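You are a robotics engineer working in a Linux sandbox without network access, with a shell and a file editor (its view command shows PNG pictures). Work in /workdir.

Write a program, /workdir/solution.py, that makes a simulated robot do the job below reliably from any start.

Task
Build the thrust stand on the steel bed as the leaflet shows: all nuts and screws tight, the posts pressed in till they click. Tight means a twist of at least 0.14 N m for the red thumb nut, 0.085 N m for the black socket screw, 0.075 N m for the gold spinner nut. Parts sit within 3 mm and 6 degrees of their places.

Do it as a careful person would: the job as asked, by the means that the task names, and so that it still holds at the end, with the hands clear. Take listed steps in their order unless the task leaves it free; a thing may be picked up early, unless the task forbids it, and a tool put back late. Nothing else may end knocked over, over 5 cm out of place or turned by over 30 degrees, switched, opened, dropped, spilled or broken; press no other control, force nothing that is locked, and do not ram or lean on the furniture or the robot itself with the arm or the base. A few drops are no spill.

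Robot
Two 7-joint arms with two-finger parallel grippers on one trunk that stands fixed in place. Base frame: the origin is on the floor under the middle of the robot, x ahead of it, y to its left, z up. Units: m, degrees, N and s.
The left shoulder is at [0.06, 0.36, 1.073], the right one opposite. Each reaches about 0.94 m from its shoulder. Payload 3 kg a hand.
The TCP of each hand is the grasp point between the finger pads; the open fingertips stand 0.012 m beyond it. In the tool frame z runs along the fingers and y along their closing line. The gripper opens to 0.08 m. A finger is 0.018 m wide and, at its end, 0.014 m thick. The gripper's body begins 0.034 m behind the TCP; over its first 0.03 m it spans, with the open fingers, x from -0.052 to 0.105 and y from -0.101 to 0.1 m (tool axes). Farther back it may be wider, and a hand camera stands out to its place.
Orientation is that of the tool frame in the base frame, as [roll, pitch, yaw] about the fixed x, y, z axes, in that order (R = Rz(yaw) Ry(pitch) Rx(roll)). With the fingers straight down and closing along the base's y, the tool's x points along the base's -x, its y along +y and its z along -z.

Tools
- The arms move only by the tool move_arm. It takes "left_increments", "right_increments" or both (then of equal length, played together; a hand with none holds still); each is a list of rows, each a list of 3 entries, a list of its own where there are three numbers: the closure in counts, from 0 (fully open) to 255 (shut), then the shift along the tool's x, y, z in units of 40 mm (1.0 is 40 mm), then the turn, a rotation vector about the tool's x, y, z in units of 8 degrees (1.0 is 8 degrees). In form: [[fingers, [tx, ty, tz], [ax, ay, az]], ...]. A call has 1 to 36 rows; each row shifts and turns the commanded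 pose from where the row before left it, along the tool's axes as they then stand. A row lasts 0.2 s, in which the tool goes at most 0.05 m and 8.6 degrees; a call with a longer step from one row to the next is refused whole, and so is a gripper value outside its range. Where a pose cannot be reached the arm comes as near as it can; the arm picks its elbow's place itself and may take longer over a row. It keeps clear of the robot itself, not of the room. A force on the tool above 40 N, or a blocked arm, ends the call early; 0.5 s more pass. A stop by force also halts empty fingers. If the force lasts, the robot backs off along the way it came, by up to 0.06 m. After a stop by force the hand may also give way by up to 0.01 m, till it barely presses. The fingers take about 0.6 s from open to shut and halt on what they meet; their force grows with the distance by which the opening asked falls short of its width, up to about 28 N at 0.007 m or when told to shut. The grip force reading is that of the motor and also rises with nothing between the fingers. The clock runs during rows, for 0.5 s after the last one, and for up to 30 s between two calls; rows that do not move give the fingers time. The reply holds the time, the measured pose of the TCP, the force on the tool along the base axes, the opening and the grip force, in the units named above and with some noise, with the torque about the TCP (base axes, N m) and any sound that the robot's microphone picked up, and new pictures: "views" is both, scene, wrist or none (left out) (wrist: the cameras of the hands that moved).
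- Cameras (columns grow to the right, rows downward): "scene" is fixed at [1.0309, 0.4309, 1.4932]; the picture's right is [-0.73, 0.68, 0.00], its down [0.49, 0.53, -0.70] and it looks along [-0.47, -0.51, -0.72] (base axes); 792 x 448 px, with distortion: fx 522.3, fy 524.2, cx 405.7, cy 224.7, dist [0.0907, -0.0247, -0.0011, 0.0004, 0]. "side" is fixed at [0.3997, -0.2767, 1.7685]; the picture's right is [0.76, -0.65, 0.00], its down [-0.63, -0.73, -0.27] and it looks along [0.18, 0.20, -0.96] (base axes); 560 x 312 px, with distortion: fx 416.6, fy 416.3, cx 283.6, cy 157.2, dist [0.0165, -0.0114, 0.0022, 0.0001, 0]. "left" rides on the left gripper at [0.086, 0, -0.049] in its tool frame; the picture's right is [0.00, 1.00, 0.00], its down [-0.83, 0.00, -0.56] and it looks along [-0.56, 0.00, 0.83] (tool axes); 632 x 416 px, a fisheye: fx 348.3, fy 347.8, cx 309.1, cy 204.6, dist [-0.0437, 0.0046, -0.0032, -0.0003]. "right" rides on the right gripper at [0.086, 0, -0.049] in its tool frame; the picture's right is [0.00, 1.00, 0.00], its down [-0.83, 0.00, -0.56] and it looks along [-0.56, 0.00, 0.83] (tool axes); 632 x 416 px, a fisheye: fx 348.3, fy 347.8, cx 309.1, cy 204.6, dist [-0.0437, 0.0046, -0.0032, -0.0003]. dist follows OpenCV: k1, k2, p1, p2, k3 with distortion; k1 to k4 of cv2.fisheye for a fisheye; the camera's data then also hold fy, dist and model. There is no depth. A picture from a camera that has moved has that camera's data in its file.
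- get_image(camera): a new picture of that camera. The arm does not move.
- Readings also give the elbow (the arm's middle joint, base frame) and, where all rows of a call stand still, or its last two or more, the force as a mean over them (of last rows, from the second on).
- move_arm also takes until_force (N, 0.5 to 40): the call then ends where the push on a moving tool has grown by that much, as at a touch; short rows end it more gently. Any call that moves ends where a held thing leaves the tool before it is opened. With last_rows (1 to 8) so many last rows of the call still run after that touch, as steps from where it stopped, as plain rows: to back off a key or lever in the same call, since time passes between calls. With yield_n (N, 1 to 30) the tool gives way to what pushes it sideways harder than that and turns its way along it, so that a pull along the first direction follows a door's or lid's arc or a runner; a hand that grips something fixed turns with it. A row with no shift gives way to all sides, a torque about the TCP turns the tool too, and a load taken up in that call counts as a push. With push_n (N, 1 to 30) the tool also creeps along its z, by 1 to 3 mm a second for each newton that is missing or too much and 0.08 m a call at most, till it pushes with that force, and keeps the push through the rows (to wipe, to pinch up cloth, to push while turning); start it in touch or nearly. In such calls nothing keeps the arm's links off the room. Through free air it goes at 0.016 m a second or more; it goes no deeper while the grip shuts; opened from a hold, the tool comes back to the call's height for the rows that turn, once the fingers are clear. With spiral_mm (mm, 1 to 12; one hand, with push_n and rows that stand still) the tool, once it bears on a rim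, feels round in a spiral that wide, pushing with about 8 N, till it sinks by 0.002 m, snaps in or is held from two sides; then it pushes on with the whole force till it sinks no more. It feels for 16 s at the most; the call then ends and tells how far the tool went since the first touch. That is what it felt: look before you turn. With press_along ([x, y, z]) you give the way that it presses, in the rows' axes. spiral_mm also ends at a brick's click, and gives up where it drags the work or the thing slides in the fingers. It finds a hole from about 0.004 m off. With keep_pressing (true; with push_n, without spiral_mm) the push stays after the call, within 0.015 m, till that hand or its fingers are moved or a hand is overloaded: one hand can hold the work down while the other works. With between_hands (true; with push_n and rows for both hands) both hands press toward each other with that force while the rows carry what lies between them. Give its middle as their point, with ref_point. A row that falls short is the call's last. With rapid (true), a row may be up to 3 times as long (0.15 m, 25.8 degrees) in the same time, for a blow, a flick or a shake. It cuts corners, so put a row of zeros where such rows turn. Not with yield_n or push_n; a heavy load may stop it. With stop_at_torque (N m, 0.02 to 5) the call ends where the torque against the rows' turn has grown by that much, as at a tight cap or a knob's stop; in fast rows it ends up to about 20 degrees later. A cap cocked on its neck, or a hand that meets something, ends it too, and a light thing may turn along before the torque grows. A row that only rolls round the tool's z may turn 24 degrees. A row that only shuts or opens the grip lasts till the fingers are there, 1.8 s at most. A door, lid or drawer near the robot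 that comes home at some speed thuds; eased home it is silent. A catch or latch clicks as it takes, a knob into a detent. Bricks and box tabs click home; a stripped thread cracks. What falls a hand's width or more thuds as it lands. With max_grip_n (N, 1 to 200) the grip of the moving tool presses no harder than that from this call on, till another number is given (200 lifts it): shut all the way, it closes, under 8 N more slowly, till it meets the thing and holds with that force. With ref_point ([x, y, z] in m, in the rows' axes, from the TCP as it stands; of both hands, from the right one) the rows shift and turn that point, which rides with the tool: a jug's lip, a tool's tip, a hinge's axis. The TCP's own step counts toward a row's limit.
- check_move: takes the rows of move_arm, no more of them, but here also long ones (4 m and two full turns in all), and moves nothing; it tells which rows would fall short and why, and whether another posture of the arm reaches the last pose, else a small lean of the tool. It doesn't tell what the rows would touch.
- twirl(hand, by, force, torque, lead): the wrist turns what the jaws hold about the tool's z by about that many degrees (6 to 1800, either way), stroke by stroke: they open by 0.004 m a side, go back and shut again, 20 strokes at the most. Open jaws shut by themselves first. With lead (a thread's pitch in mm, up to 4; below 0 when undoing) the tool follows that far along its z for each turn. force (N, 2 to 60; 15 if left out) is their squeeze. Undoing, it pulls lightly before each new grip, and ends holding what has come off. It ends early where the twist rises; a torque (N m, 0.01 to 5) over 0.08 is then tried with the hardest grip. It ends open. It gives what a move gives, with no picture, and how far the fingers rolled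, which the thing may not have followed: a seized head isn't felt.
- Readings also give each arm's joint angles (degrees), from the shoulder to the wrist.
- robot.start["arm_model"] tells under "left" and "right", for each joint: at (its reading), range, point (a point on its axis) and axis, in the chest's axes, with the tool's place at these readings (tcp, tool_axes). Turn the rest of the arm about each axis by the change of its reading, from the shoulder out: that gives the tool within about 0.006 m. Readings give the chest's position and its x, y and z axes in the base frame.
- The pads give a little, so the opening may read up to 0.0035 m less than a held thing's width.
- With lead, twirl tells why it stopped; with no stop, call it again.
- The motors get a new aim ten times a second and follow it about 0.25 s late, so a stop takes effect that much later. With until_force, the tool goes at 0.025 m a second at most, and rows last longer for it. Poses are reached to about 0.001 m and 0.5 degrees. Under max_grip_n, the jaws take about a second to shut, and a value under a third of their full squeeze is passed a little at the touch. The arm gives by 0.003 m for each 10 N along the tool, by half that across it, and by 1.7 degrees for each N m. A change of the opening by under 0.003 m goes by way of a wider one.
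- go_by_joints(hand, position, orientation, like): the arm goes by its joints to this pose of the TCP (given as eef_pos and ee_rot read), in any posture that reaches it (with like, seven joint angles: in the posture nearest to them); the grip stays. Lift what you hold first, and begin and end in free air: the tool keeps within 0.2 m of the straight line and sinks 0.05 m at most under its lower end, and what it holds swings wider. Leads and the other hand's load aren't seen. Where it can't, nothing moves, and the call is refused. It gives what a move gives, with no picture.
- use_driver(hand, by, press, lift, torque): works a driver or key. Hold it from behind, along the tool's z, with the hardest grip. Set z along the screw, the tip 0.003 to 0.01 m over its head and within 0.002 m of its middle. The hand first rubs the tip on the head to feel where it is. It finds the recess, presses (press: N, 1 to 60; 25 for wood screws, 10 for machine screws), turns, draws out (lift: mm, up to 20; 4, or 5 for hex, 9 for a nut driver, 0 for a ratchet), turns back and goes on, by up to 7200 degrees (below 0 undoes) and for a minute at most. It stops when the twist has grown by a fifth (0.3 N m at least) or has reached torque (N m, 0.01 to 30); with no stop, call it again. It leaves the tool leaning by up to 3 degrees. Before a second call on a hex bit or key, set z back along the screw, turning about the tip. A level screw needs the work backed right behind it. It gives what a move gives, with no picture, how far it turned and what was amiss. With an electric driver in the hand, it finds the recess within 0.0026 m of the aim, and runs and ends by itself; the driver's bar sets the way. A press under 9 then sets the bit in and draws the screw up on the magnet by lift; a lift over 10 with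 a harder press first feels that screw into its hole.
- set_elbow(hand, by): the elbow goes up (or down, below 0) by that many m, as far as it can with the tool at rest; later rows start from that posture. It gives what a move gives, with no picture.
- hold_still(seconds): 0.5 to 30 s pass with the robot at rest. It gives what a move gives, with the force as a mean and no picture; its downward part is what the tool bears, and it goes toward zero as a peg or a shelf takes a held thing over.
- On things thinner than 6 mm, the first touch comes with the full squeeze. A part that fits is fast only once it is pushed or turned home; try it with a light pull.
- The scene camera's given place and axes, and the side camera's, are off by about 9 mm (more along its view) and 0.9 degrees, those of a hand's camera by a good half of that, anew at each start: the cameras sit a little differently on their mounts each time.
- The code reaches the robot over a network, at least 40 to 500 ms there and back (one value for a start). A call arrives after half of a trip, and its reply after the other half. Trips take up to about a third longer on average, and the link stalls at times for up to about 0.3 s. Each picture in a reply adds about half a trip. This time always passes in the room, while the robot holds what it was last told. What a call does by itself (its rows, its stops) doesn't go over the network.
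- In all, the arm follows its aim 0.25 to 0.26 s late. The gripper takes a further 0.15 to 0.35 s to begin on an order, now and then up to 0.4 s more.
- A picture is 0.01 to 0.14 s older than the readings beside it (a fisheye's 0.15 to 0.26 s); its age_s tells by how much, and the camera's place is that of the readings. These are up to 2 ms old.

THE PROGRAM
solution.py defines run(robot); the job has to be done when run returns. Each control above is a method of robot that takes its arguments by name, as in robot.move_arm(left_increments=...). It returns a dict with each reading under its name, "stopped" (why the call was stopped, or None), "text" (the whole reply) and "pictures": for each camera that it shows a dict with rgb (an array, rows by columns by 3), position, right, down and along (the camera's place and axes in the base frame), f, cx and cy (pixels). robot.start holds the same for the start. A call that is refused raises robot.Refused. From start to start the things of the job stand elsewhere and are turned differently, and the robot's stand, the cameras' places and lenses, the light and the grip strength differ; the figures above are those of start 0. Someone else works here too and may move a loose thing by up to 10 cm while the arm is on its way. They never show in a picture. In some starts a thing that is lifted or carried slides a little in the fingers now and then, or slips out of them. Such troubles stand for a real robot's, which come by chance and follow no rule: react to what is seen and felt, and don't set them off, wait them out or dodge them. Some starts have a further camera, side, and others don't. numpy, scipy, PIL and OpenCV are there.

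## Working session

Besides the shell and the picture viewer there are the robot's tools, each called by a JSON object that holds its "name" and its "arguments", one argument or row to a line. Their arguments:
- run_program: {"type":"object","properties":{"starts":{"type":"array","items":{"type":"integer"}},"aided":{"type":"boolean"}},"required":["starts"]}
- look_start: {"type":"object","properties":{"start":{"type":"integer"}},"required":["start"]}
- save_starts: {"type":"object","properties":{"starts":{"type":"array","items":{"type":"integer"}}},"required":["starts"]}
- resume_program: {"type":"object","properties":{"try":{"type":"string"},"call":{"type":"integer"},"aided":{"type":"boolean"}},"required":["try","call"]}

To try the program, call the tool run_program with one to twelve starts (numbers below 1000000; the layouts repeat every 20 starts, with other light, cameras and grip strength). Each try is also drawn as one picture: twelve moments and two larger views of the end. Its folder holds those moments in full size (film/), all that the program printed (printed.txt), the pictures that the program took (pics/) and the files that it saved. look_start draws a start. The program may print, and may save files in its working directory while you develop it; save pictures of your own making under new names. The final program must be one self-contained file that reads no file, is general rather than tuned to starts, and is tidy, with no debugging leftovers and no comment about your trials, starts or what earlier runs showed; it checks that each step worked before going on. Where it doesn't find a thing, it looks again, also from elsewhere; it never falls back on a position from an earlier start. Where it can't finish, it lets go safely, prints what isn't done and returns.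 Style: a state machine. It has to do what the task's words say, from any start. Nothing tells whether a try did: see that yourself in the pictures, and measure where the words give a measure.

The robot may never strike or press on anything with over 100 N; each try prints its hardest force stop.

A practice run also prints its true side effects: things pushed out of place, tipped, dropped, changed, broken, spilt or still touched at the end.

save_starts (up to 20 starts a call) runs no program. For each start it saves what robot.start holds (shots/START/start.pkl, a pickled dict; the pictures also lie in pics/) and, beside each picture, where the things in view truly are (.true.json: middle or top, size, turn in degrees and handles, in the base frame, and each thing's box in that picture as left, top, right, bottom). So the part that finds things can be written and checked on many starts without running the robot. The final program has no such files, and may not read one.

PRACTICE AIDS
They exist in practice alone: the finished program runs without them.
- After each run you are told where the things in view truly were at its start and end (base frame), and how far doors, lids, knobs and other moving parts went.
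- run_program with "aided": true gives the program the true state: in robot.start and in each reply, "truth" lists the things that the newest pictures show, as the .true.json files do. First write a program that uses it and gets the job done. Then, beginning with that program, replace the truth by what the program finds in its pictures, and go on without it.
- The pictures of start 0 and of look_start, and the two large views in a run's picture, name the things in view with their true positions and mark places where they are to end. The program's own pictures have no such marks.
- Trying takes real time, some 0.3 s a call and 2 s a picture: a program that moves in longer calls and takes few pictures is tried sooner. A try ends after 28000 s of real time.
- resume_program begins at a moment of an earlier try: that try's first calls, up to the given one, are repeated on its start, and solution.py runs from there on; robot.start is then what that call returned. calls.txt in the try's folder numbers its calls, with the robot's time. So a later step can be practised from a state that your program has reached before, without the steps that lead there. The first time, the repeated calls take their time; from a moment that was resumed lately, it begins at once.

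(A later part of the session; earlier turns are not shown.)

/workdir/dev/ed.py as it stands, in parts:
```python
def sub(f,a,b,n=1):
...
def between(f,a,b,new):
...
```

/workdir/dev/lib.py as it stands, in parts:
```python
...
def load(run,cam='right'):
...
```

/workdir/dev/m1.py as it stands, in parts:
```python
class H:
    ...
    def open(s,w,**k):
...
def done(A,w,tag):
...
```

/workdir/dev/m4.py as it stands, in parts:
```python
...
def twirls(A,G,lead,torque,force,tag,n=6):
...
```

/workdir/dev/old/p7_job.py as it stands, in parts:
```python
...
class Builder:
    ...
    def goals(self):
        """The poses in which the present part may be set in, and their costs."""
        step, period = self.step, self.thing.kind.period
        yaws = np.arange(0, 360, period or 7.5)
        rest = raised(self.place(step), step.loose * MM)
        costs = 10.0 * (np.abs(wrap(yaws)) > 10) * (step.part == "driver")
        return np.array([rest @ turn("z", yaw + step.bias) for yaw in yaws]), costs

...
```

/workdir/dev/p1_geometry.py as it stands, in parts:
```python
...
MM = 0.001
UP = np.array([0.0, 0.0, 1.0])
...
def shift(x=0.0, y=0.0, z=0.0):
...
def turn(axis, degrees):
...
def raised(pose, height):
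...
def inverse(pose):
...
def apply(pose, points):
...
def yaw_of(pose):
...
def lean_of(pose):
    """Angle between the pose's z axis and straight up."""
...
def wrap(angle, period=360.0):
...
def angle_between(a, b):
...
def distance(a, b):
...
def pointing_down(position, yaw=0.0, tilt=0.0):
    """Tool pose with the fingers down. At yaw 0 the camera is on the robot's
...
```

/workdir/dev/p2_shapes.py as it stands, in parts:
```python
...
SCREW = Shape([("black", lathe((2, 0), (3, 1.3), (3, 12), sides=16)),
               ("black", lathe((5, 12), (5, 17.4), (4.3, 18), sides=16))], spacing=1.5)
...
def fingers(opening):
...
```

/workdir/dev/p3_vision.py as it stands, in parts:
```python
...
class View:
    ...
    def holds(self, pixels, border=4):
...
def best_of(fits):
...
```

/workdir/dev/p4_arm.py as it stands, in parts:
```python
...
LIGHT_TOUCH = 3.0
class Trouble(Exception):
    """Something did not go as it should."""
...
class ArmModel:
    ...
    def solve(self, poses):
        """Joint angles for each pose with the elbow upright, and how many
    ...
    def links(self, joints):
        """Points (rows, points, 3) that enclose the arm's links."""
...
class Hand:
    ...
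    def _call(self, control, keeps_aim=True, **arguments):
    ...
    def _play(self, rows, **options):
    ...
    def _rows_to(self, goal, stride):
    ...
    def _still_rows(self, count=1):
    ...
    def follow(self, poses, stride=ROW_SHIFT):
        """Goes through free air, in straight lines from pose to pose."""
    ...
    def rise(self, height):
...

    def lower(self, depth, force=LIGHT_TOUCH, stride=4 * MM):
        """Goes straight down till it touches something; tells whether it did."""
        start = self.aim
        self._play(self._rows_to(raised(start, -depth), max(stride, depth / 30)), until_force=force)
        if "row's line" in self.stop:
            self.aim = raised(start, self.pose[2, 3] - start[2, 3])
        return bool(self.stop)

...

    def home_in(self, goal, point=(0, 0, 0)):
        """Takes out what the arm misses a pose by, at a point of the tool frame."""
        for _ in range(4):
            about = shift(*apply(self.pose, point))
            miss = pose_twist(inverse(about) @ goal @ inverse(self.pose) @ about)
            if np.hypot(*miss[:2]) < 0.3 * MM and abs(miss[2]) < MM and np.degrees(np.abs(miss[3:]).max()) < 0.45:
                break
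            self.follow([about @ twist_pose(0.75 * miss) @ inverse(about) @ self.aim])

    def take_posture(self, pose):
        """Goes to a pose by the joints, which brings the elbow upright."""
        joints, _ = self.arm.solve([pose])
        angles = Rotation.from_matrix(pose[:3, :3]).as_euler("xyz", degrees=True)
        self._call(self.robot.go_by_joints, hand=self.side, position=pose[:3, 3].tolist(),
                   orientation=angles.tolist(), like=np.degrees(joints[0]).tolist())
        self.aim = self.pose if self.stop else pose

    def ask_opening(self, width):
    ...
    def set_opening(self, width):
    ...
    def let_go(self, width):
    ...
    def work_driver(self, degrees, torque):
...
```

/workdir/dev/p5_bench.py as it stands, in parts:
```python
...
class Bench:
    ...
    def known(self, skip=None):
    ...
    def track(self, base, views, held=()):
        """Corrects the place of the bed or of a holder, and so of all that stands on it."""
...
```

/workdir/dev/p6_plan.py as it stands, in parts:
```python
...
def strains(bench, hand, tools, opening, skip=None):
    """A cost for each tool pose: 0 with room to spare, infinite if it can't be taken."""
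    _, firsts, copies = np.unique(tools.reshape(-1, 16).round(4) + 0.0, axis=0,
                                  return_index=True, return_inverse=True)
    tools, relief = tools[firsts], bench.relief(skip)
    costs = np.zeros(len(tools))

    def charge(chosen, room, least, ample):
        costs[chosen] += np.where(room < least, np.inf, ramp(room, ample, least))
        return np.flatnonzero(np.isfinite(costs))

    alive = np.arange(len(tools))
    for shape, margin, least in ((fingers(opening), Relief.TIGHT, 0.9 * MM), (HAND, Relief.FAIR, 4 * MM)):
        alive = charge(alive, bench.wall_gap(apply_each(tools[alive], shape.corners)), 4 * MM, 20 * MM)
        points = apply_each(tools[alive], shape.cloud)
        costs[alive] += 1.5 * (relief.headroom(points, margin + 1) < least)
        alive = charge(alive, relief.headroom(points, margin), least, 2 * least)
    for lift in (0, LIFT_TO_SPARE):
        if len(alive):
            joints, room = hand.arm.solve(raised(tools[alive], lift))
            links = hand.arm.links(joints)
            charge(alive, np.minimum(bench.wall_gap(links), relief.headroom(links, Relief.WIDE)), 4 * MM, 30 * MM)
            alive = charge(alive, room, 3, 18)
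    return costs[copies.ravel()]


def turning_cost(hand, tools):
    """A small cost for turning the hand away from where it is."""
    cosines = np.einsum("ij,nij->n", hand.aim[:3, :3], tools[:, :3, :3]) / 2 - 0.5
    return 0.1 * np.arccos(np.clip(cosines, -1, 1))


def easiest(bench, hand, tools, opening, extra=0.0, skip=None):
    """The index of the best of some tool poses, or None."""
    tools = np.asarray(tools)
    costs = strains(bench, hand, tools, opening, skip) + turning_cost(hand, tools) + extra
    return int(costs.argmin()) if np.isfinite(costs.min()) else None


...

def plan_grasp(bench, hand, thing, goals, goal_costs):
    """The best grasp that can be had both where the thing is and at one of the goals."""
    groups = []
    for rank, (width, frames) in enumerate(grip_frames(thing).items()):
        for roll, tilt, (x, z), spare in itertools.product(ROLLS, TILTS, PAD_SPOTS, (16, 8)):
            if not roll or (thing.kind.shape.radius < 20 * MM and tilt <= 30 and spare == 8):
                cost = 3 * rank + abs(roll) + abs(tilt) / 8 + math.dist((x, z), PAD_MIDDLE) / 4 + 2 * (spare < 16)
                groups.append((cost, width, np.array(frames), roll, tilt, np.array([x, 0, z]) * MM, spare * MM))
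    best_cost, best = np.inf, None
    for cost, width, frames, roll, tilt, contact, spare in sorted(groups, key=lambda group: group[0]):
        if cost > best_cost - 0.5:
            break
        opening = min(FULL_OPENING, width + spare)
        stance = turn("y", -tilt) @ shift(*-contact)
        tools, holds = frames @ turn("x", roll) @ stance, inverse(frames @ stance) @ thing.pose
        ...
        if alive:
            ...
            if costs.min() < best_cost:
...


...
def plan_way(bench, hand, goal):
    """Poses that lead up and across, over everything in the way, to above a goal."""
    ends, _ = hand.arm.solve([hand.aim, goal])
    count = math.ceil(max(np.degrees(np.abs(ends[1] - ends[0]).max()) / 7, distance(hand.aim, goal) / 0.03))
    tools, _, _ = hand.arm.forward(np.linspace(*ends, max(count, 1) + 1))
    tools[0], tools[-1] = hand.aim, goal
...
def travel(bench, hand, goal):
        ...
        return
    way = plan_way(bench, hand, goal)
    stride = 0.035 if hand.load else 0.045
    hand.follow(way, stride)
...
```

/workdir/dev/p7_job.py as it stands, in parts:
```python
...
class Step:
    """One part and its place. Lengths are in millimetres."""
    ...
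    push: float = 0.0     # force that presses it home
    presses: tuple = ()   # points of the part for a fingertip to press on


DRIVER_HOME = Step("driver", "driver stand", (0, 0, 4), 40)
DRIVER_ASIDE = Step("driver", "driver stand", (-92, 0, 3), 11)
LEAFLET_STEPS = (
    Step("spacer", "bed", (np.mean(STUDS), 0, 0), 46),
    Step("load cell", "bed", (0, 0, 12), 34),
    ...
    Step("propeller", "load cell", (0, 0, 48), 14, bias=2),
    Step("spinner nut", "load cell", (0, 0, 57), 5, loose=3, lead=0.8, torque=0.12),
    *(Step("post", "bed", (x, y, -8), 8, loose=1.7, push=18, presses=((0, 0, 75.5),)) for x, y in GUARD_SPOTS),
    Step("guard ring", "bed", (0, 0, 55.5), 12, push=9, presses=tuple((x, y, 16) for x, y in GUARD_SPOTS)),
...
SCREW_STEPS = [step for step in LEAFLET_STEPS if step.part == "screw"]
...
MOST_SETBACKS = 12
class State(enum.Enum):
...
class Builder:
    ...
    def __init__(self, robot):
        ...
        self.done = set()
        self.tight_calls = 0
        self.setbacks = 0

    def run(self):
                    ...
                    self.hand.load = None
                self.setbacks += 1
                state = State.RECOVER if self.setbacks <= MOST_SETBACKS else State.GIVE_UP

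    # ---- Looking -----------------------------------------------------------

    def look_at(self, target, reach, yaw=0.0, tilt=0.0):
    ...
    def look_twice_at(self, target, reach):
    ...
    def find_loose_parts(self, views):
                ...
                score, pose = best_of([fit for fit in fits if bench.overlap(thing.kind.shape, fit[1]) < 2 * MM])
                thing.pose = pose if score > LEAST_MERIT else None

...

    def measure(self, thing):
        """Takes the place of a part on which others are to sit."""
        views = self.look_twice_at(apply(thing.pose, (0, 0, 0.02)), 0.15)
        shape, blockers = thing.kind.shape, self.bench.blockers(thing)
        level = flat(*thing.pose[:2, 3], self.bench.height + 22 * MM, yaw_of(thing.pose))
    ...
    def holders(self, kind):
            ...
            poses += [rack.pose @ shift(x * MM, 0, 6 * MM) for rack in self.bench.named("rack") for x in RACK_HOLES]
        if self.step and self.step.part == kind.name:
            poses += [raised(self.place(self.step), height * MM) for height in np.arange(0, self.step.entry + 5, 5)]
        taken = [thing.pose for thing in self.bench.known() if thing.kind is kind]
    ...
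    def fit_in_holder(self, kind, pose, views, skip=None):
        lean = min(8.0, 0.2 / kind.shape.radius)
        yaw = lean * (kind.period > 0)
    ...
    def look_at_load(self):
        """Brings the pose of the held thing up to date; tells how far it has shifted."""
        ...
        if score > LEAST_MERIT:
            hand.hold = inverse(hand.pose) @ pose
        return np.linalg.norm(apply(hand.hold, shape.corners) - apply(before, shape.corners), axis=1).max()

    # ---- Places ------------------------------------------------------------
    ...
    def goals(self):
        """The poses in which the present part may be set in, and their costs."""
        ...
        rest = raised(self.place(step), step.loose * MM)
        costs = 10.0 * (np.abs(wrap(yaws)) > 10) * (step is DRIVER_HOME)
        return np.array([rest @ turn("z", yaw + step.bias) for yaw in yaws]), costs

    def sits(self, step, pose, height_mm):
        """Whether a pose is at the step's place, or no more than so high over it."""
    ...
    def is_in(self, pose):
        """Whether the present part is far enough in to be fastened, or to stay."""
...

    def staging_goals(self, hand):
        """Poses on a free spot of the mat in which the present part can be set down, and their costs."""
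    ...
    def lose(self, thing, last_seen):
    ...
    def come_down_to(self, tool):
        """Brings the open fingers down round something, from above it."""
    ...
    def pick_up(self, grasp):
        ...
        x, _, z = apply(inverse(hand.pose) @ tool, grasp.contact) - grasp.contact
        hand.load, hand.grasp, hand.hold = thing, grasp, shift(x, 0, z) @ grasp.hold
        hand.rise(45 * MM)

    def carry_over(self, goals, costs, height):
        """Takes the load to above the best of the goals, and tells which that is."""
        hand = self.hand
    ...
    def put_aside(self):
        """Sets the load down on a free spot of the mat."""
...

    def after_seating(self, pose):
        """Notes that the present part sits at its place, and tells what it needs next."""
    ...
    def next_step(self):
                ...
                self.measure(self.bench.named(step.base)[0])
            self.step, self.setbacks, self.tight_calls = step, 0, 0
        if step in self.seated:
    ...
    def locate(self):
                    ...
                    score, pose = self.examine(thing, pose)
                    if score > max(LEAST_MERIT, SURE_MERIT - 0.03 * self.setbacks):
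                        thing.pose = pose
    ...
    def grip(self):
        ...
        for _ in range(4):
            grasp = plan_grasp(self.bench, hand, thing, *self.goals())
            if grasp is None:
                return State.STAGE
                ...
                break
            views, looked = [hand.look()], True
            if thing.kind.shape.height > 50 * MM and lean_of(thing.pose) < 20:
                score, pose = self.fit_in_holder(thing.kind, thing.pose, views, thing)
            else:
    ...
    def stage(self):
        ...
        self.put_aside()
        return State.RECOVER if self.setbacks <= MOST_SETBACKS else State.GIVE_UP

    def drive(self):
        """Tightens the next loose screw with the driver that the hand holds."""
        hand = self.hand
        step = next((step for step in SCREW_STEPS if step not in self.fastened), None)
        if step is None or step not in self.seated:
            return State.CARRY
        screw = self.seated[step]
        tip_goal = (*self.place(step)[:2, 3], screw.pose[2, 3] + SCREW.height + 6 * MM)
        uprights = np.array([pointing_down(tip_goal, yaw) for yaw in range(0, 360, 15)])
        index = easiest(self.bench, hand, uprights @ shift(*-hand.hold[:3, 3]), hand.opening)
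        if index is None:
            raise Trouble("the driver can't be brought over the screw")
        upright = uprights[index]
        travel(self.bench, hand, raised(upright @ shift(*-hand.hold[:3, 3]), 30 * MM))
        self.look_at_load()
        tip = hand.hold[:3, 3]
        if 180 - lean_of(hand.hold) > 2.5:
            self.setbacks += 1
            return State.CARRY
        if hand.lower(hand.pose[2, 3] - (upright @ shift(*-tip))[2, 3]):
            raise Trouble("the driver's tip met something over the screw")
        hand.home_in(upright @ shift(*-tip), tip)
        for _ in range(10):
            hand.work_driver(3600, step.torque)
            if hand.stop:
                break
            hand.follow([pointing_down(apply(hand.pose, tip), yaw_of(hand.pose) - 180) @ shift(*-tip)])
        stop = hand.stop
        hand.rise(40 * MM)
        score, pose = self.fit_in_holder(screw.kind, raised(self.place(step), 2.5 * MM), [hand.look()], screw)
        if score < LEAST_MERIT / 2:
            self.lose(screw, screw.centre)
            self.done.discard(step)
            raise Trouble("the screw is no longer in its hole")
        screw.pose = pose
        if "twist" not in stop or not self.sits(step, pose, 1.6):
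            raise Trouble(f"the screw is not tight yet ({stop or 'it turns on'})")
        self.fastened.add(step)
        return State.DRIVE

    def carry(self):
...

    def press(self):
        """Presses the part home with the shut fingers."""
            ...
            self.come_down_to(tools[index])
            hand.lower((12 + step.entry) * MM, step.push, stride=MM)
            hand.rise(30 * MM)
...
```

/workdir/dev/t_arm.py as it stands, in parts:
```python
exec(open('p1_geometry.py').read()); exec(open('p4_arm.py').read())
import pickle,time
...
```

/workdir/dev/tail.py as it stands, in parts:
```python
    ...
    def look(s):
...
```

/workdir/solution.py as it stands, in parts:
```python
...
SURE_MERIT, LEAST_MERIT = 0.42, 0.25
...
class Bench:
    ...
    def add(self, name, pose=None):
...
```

```bash
cd /workdir/dev; python3 - <<'EOF'
from ed import *
f='p4_arm.py'
between(f,'    def lower(self','    def home_in','''    def pull_up(self, height):
        """Lifts what the fingers have gripped; tells whether it came free."""
        self._play(self._rows_to(raised(self.aim, height), 5 * MM), keeps_aim=False, until_force=14)
        return not self.stop

    def lower(self, depth, force=LIGHT_TOUCH, stride=4 * MM):
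        """Goes straight down till it bears on something; tells whether it does.
        A touch counts once a second try gets no farther."""
        start, touched_at = self.aim, np.inf
        while True:
            self._play(self._rows_to(raised(start, -depth), max(stride, depth / 30)), until_force=force)
            if "row's line" in self.stop:
                self.aim = raised(start, self.pose[2, 3] - start[2, 3])
            if not self.stop or touched_at - self.pose[2, 3] < MM:
                return bool(self.stop)
            touched_at = self.pose[2, 3]

    def push_down(self, force, **options):
        down = self.pose[:3, :3].T @ -UP
        self._play(self._still_rows(4), keeps_aim=False, push_n=force, press_along=down.tolist(), **options)

''')
sub(f,'''    def take_posture(self''','''    def right_elbow(self):
        """Brings the elbow back upright if it has swung aside."""
        if abs(math.degrees(self.joints[2])) > 14:
            self._call(self.robot.set_elbow, hand=self.side, by=0.2)

    def take_posture(self''')
sub(f,'def right_elbow','def raise_elbow')
sub(f,'"""Goes to a pose by the joints, which brings the elbow upright."""','"""Goes to a pose by the joints; the tool may swing wide on the way."""')

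f='p6_plan.py'
sub(f,'''    """A cost for each tool pose: 0 with room to spare, infinite if it can't be taken."""''','''    """A cost for each tool pose: small with room to spare, infinite if it can't be taken."""''')
sub(f,'''            links = hand.arm.links(joints)
''','''            links = hand.arm.links(joints)
            costs[alive] += 0.05 * np.abs(joints[:, 6] - hand.joints[6])
''')
between(f,'def turning_cost','def easiest','')
sub(f,' + turning_cost(hand, tools) + extra',' + extra')
sub(f,' + turning_cost(hand, tools)','')
sub(f,'''def plan_grasp(bench, hand, thing, goals, goal_costs):
    """The best grasp that can be had both where the thing is and at one of the goals."""
''','''def plan_grasp(bench, hand, thing, goals, goal_costs, end_on=False):
    """The best grasp that can be had both where the thing is and at one of the goals;
    with end_on, only one that has the thing's axis along the tool's."""
''')
sub(f,'''            if not roll or (thing''','''            if end_on and (roll or tilt or x or lean_of(thing.pose) > 20):
                continue
            if not roll or (thing''')
sub(f,'''    ends, _ = hand.arm.solve([hand.aim, goal])
''','''    ends, _ = hand.arm.solve([hand.aim, goal])
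    ends[0] = hand.joints + wrap(ends[0] - hand.joints, 2 * math.pi)
''')
s=open(f).read(); s=s[:s.index('    way = plan_way(bench, hand, goal)\n')]+'''    hand.raise_elbow()
    way, stride = plan_way(bench, hand, goal), 0.035 if hand.load else 0.045
    hand.follow(way, stride)
    hand.raise_elbow()
    if distance(hand.pose, way[-1]) > 6 * MM or angle_between(hand.pose, way[-1]) > 4:
        clear = bench.height + 0.26 + (hand.load.kind.shape.radius if hand.load else 0)
        hand.aim = hand.pose
        hand.rise(max(0, clear - hand.pose[2, 3]))
        hand.take_posture(raised(way[-1], max(0, clear - way[-1][2, 3])))
    if distance(hand.aim, goal) > 0.1 * MM:
        hand.follow([goal], stride)
'''; open(f,'w').write(s)

f='p7_job.py'
sub(f,'Step("spinner nut", "load cell", (0, 0, 57), 5, loose=3, lead=0.8, torque=0.12)','Step("spinner nut", "load cell", (0, 0, 57), 5.5, loose=4.5, lead=0.8, torque=0.12)')
sub(f,'push=18, presses','push=20, presses')
sub(f,'''        self.tight_calls = 0
        self.setbacks = 0
''','''        self.twirls = []       # for each twirl of the present nut, whether the twist stopped it
        self.setbacks = 0
''')
sub(f,'self.step, self.setbacks, self.tight_calls = step, 0, 0','self.step, self.setbacks, self.twirls = step, 0, []')
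sub(f,'''    def measure(self, thing):
        """Takes the place of a part on which others are to sit."""
        views = self.look_twice_at(apply(thing.pose, (0, 0, 0.02)), 0.15)
''','''    def track(self, views):
        """Keeps the places of the bed and the holders under the hand up to date."""
        hand = self.hand
        held = [(hand.load.kind.shape, hand.pose @ hand.hold)] if hand.load else []
        for base in self.bench.known():
            below = np.hypot(*(base.centre - hand.pose[:3, 3])[:2]) < base.kind.shape.radius
            if views and below and base.kind.name in ("bed", "rack", "driver stand"):
                self.bench.track(base, views, held)

    def measure(self, thing):
        """Takes the place of a part on which others are to sit."""
        views = self.look_twice_at(apply(thing.pose, (0, 0, 0.02)), 0.15)
        self.track(views)
''')
sub(f,'''        if self.step and self.step.part == kind.name:
''','''        if kind.name == "driver":
            poses += [self.place(DRIVER_HOME), self.place(DRIVER_ASIDE)]
        elif self.step and self.step.part == kind.name:
''')
sub(f,'lean = min(8.0, 0.2 / kind.shape.radius)','lean = min(8.0, 0.4 / kind.shape.radius)')
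sub(f,'''            hand.hold = inverse(hand.pose) @ pose
''','''            hand.hold = inverse(hand.pose) @ pose
        self.track([view])
''')
sub(f,'* (step is DRIVER_HOME)\n','* (step.part == "driver")\n')
sub(f,'''    def staging_goals(''','''    def is_threaded(self, step):
        """Whether a nut or screw was last known to be some way along its thread."""
        return step.torque and self.sits(step, self.seated[step].pose, step.loose - 1.5)

    def staging_goals(''')
sub(f,'''        hand.load, hand.grasp, hand.hold = thing, grasp, shift(x, 0, z) @ grasp.hold
        hand.rise(45 * MM)
''','''        hand.load, hand.grasp, hand.hold = thing, grasp, shift(x, 0, z) @ grasp.hold
        if not hand.pull_up(45 * MM):
            hand.let_go(grasp.opening)
            raise Trouble(f"the {thing.kind.name} does not come free")
''')
sub(f,'''    def after_seating(self, pose):''','''    def holds_end_on(self):
        """Whether the load's axis lies along the tool's, as it must to be turned."""
        return lean_of(self.hand.hold) > 177 and np.hypot(*self.hand.hold[:2, 3]) < 3 * MM

    def turn_nut(self):
        """Turns the nut between the fingers on, for as long as one call lasts."""
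        hand, step = self.hand, self.step
        hand.twirl(1800, step.lead, step.torque)
        self.twirls.append("torque" in hand.stop)
        if self.twirls[-2:] == [True, True]:
            self.fastened.add(step)
        elif len(self.twirls) > 6:
            self.setbacks += 2

    def turn_screw(self, step, tip):
        """Drives the screw under the tip; tells whether the twist has stopped it."""
        hand = self.hand
        for _ in range(10):
            hand.work_driver(3600, step.torque)
            if hand.stop:
                break
            self.seated[step].pose = raised(self.place(step), step.loose / 2 * MM)
            hand.follow([pointing_down(apply(hand.pose, tip), yaw_of(hand.pose) - 180) @ shift(*-tip)])
        return "twist" in hand.stop

    def after_seating(self, pose):''')
sub(f,'if score > max(LEAST_MERIT, SURE_MERIT - 0.03 * self.setbacks):','if score > SURE_MERIT - 0.015 * self.setbacks:')
sub(f,'thing.pose = pose if score > LEAST_MERIT else None','thing.pose = pose if score > SURE_MERIT else None')
sub(f,'''            grasp = plan_grasp(self.bench, hand, thing, *self.goals())
''','''            grasp = plan_grasp(self.bench, hand, thing, *self.goals(), end_on=self.step.perches)
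''')
sub(f,'''            views, looked = [hand.look()], True
''','''            views, looked = [hand.look()], True
            self.track(views)
''')
sub(f,'''    presses: tuple = ()   # points of the part for a fingertip to press on
''','''    presses: tuple = ()   # points of the part for a fingertip to press on

    @property
    def perches(self):
        """Whether the part would fall off if it were let go before its first turns."""
        return self.entry - self.loose < 2
''')
between(f,'    def drive(self):','    def press(self):','''    def drive(self):
        """Tightens the next loose screw with the driver that the hand holds."""
        hand = self.hand
        step = next((step for step in SCREW_STEPS if step not in self.fastened), None)
        if step not in self.seated or lean_of(hand.hold) < 170:
            return State.CARRY

        def head():
            return apply(self.place(step), (0, 0, SCREW.height))

        def over_head(yaw):
            return pointing_down(head() + (step.loose + 4.5) * MM * UP, yaw) @ shift(*-hand.hold[:3, 3])

        yaws = range(0, 360, 15)
        index = easiest(self.bench, hand, [over_head(yaw) for yaw in yaws], hand.opening)
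        if index is None:
            raise Trouble("the driver can't be brought over the screw")
        travel(self.bench, hand, raised(over_head(yaws[index]), 30 * MM))
        self.look_at_load()
        if lean_of(hand.hold) < 177.5:
            self.setbacks += 1
            return State.CARRY
        start, tip = over_head(yaws[index]), hand.hold[:3, 3]
        if not self.come_down_to(start):
            raise Trouble("the driver's tip met something over the screw")
        hand.home_in(start, tip)
        stopped = self.turn_screw(step, tip)
        if not stopped:
            hand.lower(20 * MM)
        depth = head()[2] - apply(hand.pose, tip)[2]
        hand.rise(40 * MM)
        if stopped and depth > 1.5 * MM:
            self.seated[step].pose = self.place(step)
            self.fastened.add(step)
            return State.DRIVE
        if depth > 4 * MM and not self.is_threaded(step):
            self.lose(self.seated[step], head())
            self.done.discard(step)
            raise Trouble("the screw is no longer in its hole")
        raise Trouble("the screw is not tight yet")

    def carry(self):
        """Takes the part to above its place and sees how it sits in the fingers."""
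        step = self.step
        for _ in range(3):
            goal = self.carry_over(*self.goals(), (step.entry - step.loose + 35) * MM)
            if goal is None:
                break
            self.goal = inverse(self.place(step)) @ goal
            if self.look_at_load() < 4 * MM:
                if self.holds_end_on() or not step.perches:
                    return State.SET_IN
                break
        self.put_aside()
        raise Trouble(f"the {step.part} has to be gripped anew")

    def set_in(self):
        """Lowers the part on to its guide, feels it in and lets go."""
        hand, step, centre = self.hand, self.step, self.thing.kind.shape.centre
        goal, guided = self.place(step) @ self.goal, (step.entry - step.loose) * MM
        tool = goal @ inverse(hand.hold)
        start = raised(tool, guided + 3 * MM)

        def height():
            return (apply(hand.pose @ hand.hold, centre) - apply(goal, centre))[2]

        hand.follow([raised(tool, hand.aim[2, 3] - tool[2, 3])])
        if hand.lower(hand.aim[2, 3] - start[2, 3]) and height() > guided + 5 * MM:
            raise Trouble(f"the {step.part} touched something too early")
        hand.home_in(start, apply(hand.hold, centre * (1, 1, 0)))
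        hand.sounds = ""
        hand.lower(height() + 2 * MM, stride=2 * MM)
        if height() > max(guided - 2.5 * MM, 2 * MM):
            hand.push_down(step.push or 7, spiral_mm=min(6, 3 + self.setbacks))
        elif step.push or height() > 1.5 * MM:
            hand.push_down(step.push or 6)
        if height() > 2.5 * MM:
            self.look_at_load()
            if height() > max(2.5 * MM, 0.4 * guided):
                if self.setbacks % 4 == 3 and step.part != "driver":
                    hand.rise(guided + 10 * MM)
                    self.put_aside()
                raise Trouble(f"the {step.part} did not go in")
        self.thing.pose, self.seated[step] = goal, self.thing
        if step.perches:
            hand.load = None
            self.turn_nut()
        hand.let_go(hand.grasp.opening)
        if step.part == "post" and "snap" in hand.sounds:
            self.fastened.add(step)
        hand.rise(60 * MM)
        return State.CHECK

    def check(self):
        """Sees that the part sits at its place. A screw hardly shows on the
        black mount; it has been felt to go in, and the driver will feel it again."""
        step, thing = self.step, self.thing
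        over_it = np.hypot(*(self.hand.pose[:2, 3] - thing.centre[:2])) < thing.kind.shape.radius + 10 * MM
        for from_here in (True, False)[not over_it:]:
            views = [self.hand.look()] if from_here else self.look_twice_at(thing.centre, 0.13 + thing.kind.shape.radius)
            self.track(views)
            if step in SCREW_STEPS:
                return self.after_seating(thing.pose)
            place = self.place(step)
            place = place @ turn("z", yaw_of(inverse(place) @ thing.pose))
            heights = np.arange(0, step.entry + 1, 5) if step.lead else [step.loose / 2]
            score, pose = best_of([self.fit_in_holder(thing.kind, raised(place, height * MM), views, thing)
                                   for height in heights if views])
            if score > SURE_MERIT - 0.08 and self.is_in(pose):
                return self.after_seating(pose)
        if self.is_threaded(step):
            self.setbacks += 1
            return self.after_seating(thing.pose)
        self.lose(thing, thing.centre)
        raise Trouble(f"the {step.part} is not seen at its place")

    def twirl(self):
        """Grips the nut anew and turns it on; it is tight when the twist has stopped it twice running."""
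        hand, step, nut = self.hand, self.step, self.thing
        place = self.place(step)
        spot = (*place[:2, 3], max(nut.pose[2, 3], place[2, 3]) + 15.5 * MM)
        opening = (nut.kind.grips[0][2] + 12) * MM
        tools = [pointing_down(spot, yaw) for yaw in range(0, 360, 15)]
        index = easiest(self.bench, hand, tools, opening, skip=nut)
        if index is None:
            raise Trouble(f"the fingers can't get round the {step.part}")
        hand.ask_opening(opening)
        travel(self.bench, hand, raised(tools[index], 50 * MM))
        if not self.come_down_to(tools[index]):
            raise Trouble(f"the fingers met something on their way to the {step.part}")
        if self.twirls[-1:] == [True] and not self.sits(step, nut.pose, 2.5):
            hand.twirl(-300, step.lead, 2 * step.torque)
            self.setbacks += 2
        self.turn_nut()
        hand.set_opening(opening)
        hand.rise(50 * MM)
        return State.CHECK

''')
sub(f,'''                self.setbacks += 1
                state = State.RECOVER if self.setbacks <= MOST_SETBACKS else State.GIVE_UP
''','''                self.setbacks += 1
                state = State.RECOVER
            if self.setbacks > MOST_SETBACKS and state is not State.DONE:
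                state = State.GIVE_UP
''')
sub(f,'        return State.RECOVER if self.setbacks <= MOST_SETBACKS else State.GIVE_UP\n','        return State.RECOVER\n')
sub(f,'hand.lower((12 + step.entry) * MM, step.push, stride=MM)','hand.lower((12 + step.entry) * MM, 1.25 * step.push, stride=MM)')
EOF
grep -n "feel_down\|tight_calls\|turning_cost" p*.py tail.py t9.py; cat world.py t9.py | head -70
```

```text
from lib import *
import json
NM={'guard ring':'guard ring','load cell':'cell','motor':'motor','spacer':'block','propeller':'propeller','thumb nut':'thumb','spinner nut':'spinner','screw':'screw'}
def truth_of(s):
    T=[]
    for f in glob.glob('/workdir/shots/%d/pics/*.true.json'%s):
        for t in json.load(open(f))['things']:
            if not any(t['name']==u['name'] and np.allclose(t['centre'],u['centre'],atol=2e-3) for u in T): T.append(t)
    return T
class FakeRobot:
    class Refused(Exception): pass
    def __init__(s,n): s.start=pickle.load(open('/workdir/shots/%d/start.pkl'%n,'rb'))
def world(s):
    T=truth_of(s); b=Builder(FakeRobot(s)); W=b.bench; W.unseen_height=0
    d=[t for t in T if 'driver' in t['name']]; pr=[t for t in T if 'propeller' in t['name']]
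    bed=(true_poses(T,'bed') or [flat(d[0]['centre'][0]+.08,d[0]['centre'][1]+.252,.75,-90) if d else flat(pr[0]['centre'][0]-.04,pr[0]['centre'][1]+.202,.75,-90)])[0]; bed[2,3]=0.75; W.add('bed',bed); c=apply(bed,(-0.03,0,0)); W.height=0.74
    W.mat=((c[0]-.236,c[0]+.316),(c[1]-.360,c[1]+.357))
    L=[t for t in T if t['name']=='leaflet']
    if L: W.add('leaflet',flat(*L[0]['centre'][:2],0.74,L[0]['yaw']+90)@shift(-0.097))
    else: W.add('leaflet',flat(c[0]+0.157,c[1]-0.04,0.74,0))
    W.add('driver stand',flat(c[0]-.080,c[1]-.282,.74,-90)); W.add('rack',flat(c[0]-.098,c[1]+.235,.74,90))
    W.add('driver',W.named('driver stand')[0].pose@shift(z=4*MM))
    for p in b.holders(KINDS['post']): W.add('post',p)
    W.add('propeller stand',flat(c[0]+.04,c[1]-.232,.74,90))
    for n in LOOSE_PARTS:
        P=true_poses(T,NM[n]); k=sum(st.part==n for st in LEAFLET_STEPS)
        for p in P:
            p[2,3]=0.753 if n=='propeller' else 0.74
            W.add(n,p)
        if len(P)!=k: print('   (start %d: %d of %d %s in the truth)'%(s,len(P),k,n))
    b.right.aim=PARKING['right']; b.surveyed=True
    return b
def gs(G,thing):
    if G is None: return 'NONE'
    t=thing.pose@inverse(G.hold)
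    return 'r%d '%round(angle_between(G.hold,G.approach))*(angle_between(G.hold,G.approach)>1)+'t%d w%d+%d c(%g,%g)'%(round(lean_of(t@turn('y',180))),G.width*1e3,round((G.opening-G.width)*1e3),G.contact[0]*1e3,G.contact[2]*1e3)
from world import *
import sys
for s in map(int,sys.argv[1:]) if len(sys.argv)>1 else range(20):
    b=world(s); out=[]; t0=time.time()
    while True:
        w=[st for st in b.agenda if st not in b.done]
        if not w: break
        b.step=st=w[0]
        spare=[t for t in b.bench.named(st.part) if t not in b.seated.values()]
        if not spare: b.done.add(st); continue
        b.thing=th=spare[0]
        G=plan_grasp(b.bench,b.right,th,*b.goals())
        o=gs(G,th)
        if G is None:
            if b.driver_is_in_the_way(): b.plan_driver_detour(); out.append('DETOUR'); continue
            for h in (b.right,b.left):
                G2=plan_grasp(b.bench,h,th,*b.staging_goals(h)); o+=' stage-%s:%s'%(h.side,gs(G2,th))
                if G2: break
        out.append('%s %s'%(st.part[:5],o))
        th.pose=b.place(st); b.done.add(st)
        if st.part!='driver': b.seated[st]=th
    print(s,' | '.join(out),'%.0fs'%(time.time()-t0),flush=True)
```

```bash
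cd /workdir/dev; ls; wc -l p*.py; cat build.sh; cat hook_a.py; cat tail.py; cat tap.py
```

```text
a.py
ba0.py
ba1.py
base.py
build.sh
cal1.pk
cal11.pk
cal111.pk
cal2.pk
cal31.pk
cal5.pk
cal51.pk
cal71.pk
cal91.pk
cam.py
e1.py
e2.py
e3.py
e4.py
e5.py
e6.py
ed.py
fix11.npy
hook_a.py
hook_early.py
lg.sh
lib.py
m1.py
m1a.py
m1b.py
m1c.py
m1d.py
m2.py
m3.py
m4.py
meas.py
o.sh
old
p1_geometry.py
p2_shapes.py
p3_vision.py
p4_arm.py
p5_bench.py
p6_plan.py
p7_job.py
sheet.py
t1.py
t10.py
t11.py
t12.py
t13.py
t14.py
t15.py
t16.py
t2.py
t20.py
t21.py
t22.py
t23.py
t24.py
t25.py
t26.py
t27.py
t28.py
t29.py
t3.py
t30.py
t31.py
t4.py
t5.py
t6.py
t7.py
t8.py
t9.py
t_arm.py
tail.py
tap.py
tw.py
wall.py
world.py
   88 p1_geometry.py
  247 p2_shapes.py
  408 p3_vision.py
  216 p4_arm.py
  163 p5_bench.py
  153 p6_plan.py
  732 p7_job.py
 2007 total
#!/bin/bash
# build.sh            -> plain program;  build.sh dev [extra.py] -> with logging tail
cd /workdir/dev
cat p[0-9]*.py > ../solution.py
if [ "$1" = dev ]; then cat tap.py tail.py $2 >> ../solution.py; fi
python3 -m py_compile ../solution.py && wc -l ../solution.py
import os as _os
_S=int(_os.getcwd().split('start')[-1]) if 'start' in _os.getcwd() else -1
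def _hook(b,name,out):
    if name=='survey' and _S==17: b.agenda.insert(0,replace(DRIVER_ASIDE))
    if name=='survey' and _S==6:
        h=b.right; wall=b.bench.mat[1][0]-MAT_TO_WALL; x=b.bench.named('bed')[0].centre[0]-0.18
        for yaw,tilt,gap in ((-90,0,.075),(-90,30,.05),(0,0,.125)):
            P=pointing_down((x,wall+gap,.93),yaw,tilt); h.ask_opening(0); travel(b.bench,h,P); h.home_in(P)
            h._play(h._rows_to(shift(y=-.04)@h.aim,2*MM),until_force=3)
            L=h.arm.links(h.joints[None])
            say('WALL',yaw,tilt,h.stop[:60],'model gap hand %.1f fingers %.1f links %.1f'%(b.bench.wall_gap(apply(h.pose,HAND.corners))*1e3,b.bench.wall_gap(apply(h.pose,fingers(0).corners))*1e3,b.bench.wall_gap(L)[0]*1e3),_ps(h.pose),np.degrees(h.joints).round())
            h.follow([shift(y=.05)@h.aim])
    if CUR['r'].last['clock']>2400: return State.DONE
CUR['hook']=_hook

# ---- development logging
import sys as _sys, traceback as _tb
PICS=[]; CUR={'b':None,'state':'','truth':[]}
_NM={'spacer':'block','load cell':'cell','thumb nut':'thumb','spinner nut':'spinner'}
_OR={'block':(0,0,6),'cell':(-53.5,0,13.25),'thumb':(0,0,7),'motor':(0,0,24),'screw':(0,0,9),'driver':(0,0,71.5),'propeller':(0,0,4.5),'spinner':(0,0,11),'post':(0,0,38),'guard ring':(6.75,0,8),'bed':(-30,0,18)}
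def say(*a):
    CUR['f'].write(' '.join(str(x) for x in a)+'\n'); CUR['f'].flush()
def _ps(P): return 'None' if P is None else '(%.1f,%.1f,%.1f y%.1f l%.1f)'%(*(P[:3,3]*1e3),yaw_of(P),lean_of(P))
def _err(shape,P):
    k=[k for k in KINDS.values() if k.shape is shape]
    if not k or P is None: return ''
    n=_NM.get(k[0].name,k[0].name)
    if n not in _OR: return k[0].name
    c=apply(P,np.array(_OR[n] if n!='guard ring' else (0,0,8))*MM)
    T=[t for t in CUR['truth'] if n in t['name']]
    if not T: return n
    def cen(t): return np.array(t['centre'])-(apply(turn('z',t['yaw']),(6.75*MM,0,0)) if n=='guard ring' else 0)
    t=min(T,key=lambda t:np.linalg.norm(cen(t)-c))
    return '%s err(%.1f,%.1f,%.1f) yaw%.1f truelean%d'%(n,*((c-cen(t))*1e3),wrap(yaw_of(P)-t['yaw'],k[0].period) if k[0].period else 0,t['tilt'])
def _wrap_look():
    old=Hand.look
    def look(s):
        v=old(s); rep=s.robot.last; CUR['truth']=rep.get('truth') or []
        pic=dict(rep['pictures'][s.side]); pic['rgb']=cv2.imencode('.png',np.asarray(pic['rgb']))[1]
        b=CUR['b']
        _pk.dump(dict(n=s.robot._n,tag='%s %s'%(CUR['state'],b.step.part if b.step else ''),pic=pic,pose=s.pose.copy(),w=s.opening,truth=CUR['truth'],mount=s.mount.copy(),
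            things=[(t.kind.name,t.pose) for t in b.bench.things],load=(s.load.kind.name,s.hold,s.grasp.contact) if s.load else None,height=b.bench.height),CUR['p']); CUR['p'].flush()
        return v
    Hand.look=look
    g=globals()
    oldf=g['fit_in_fingers']
    def fif(shape,pose,view,contact):
        sc,P=oldf(shape,pose,view,contact); d=pose_twist(inverse(pose)@P)
        say('    #%d in hand %.2f moved(%.1f,%.1f,%.1f) turned %.1f'%(CUR['r']._n,sc,*((apply(P,shape.centre)-apply(pose,shape.centre))*1e3),angle_between(P,pose)),_err(shape,P)); return sc,P
    g['fit_in_fingers']=fif
    olds=g['settle_on']
    def so(kind,pose,views,bl,span):
        sc,P=olds(kind,pose,views,bl,span)
        if _sys._getframe(1).f_code.co_name!='detect': say('    #%d settle %.2f'%(CUR['r']._n,sc),_ps(P),_err(kind.shape,P))
        return sc,P
    g['settle_on']=so
    oldp=g['plan_grasp']
    def pg(bench,hand,thing,*a,**k):
        t=_t.process_time(); G=oldp(bench,hand,thing,*a,**k)
        say('    grasp',None if G is None else '%s tool%s contact%s open%.0f'%(hand.side,_ps(thing.pose@inverse(G.approach)@turn('y',180))+(' roll%.0f'%angle_between(G.hold,G.approach)),(G.contact*1e3).round(1),G.opening*1e3),'cpu%.1f'%(_t.process_time()-t)); return G
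    g['plan_grasp']=pg
    oldh=Builder.fit_in_holder
    def fh(s,kind,pose,views,skip=None):
        sc,P=oldh(s,kind,pose,views,skip)
        if skip is not None: say('    #%d holder %.2f'%(CUR['r']._n,sc),_ps(P),'rel',_ps(inverse(s.place(s.step))@P) if CUR['state']!='grip' else '',_err(kind.shape,P))
        return sc,P
    Builder.fit_in_holder=fh
    oldc=Builder.candidates
    def cand(s,kind,views,area):
        F=oldc(s,kind,views,area); say('    #%d candidates'%CUR['r']._n,*['%.2f%s'%(sc,_ps(P)) for sc,P in F[:3]]); return F
    Builder.candidates=cand
    olde=Builder.examine
    def ex(s,thing,pose):
        sc,P=olde(s,thing,pose); say('    #%d examine %.2f'%(CUR['r']._n,sc),_ps(P),_err(thing.kind.shape,P)); return sc,P
    Builder.examine=ex
    for st in State:
        if st is State.DONE: continue
        def mk(name,fn):
            def w(s):
                CUR['state']=name; r=CUR['r']
                say('#%d t%.0f cpu%.0f %s %s sb%.1f'%(r._n,r.last['clock'],_t.process_time()-CUR['t0'],name.upper(),s.step.part if s.step else '',s.setbacks))
                try: out=fn(s)
                except Trouble as e: say('  !! #%d'%r._n,type(e).__name__,e); raise
                if name=='survey':
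                    say('    mount',(pose_twist(s.right.mount)*[1e3,1e3,1e3,57.3,57.3,57.3]).round(2),'mat',np.round(s.bench.mat,3).tolist())
                    for t in s.bench.things: say('     ',t.kind.name,_ps(t.pose))
                if CUR.get('hook'): out=CUR['hook'](s,name,out) or out
                return out
            return w
        setattr(Builder,st.name.lower(),mk(st.name.lower(),getattr(Builder,st.name.lower())))
_wrap_look()
def run(robot):
    CUR['f']=open('out.txt','w'); CUR['p']=open('pics.pk','wb'); CUR['t0']=_t.process_time()
    CUR['r']=r=Tap(robot); r.last=robot.start
    CUR['b']=b=Builder(r)
    try: b.run()
    except Exception: say(_tb.format_exc()); print('CRASH',_tb.format_exc()[-400:])
    say('END t%.0f cpu%.0f'%(r.last['clock'],_t.process_time()-CUR['t0']))
import time as _t, pickle as _pk
class Tap:
    """development only: logs every call"""
    def __init__(s,r):
        s._r=r; s.start=r.start; s.Refused=r.Refused; s._f=open('log.txt','w'); s._n=0; s._t0=_t.time()
    def __getattr__(s,name):
        fn=getattr(s._r,name)
        def call(**k):
            s._n+=1
            d={a:(('%d rows g%d'%(len(b),b[-1][0])) if a.endswith('increments') else b) for a,b in k.items()}
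            try: rep=fn(**k)
            except s._r.Refused as e:
                s._f.write('#%d %s %s REFUSED %s\n'%(s._n,name,d,e)); s._f.flush(); raise
            h=k.get('hand') or ('left' if 'left_increments' in k and 'right_increments' not in k else 'right')
            known=('clock','left_','right_','chest','left joints','right joints','taken')
            extra=[l for l in rep['text'].split('\n') if not l.startswith(known)]
            st=''
            if h+'_eef_pos' in rep:
                st='q%s '%[round(x) for x in rep[h+'_joint angles']]+'t%.1f p%s r%s F%s M%s w%.4f gf%.1f'%(rep['clock'],rep[h+'_eef_pos'],rep[h+'_ee_rot'],rep[h+'_contact_force'],rep[h+'_moment'],rep[h+'_gripper_width'],rep[h+'_finger_force'])
            s._f.write('#%d [%.0f] %s %s %s %s %s\n'%(s._n,_t.time()-s._t0,name,d,st,('STOP '+str(rep['stopped'])) if rep.get('stopped') else '',' | '.join(extra))); s._f.flush()
            s.last=rep
            return rep
        return call
```

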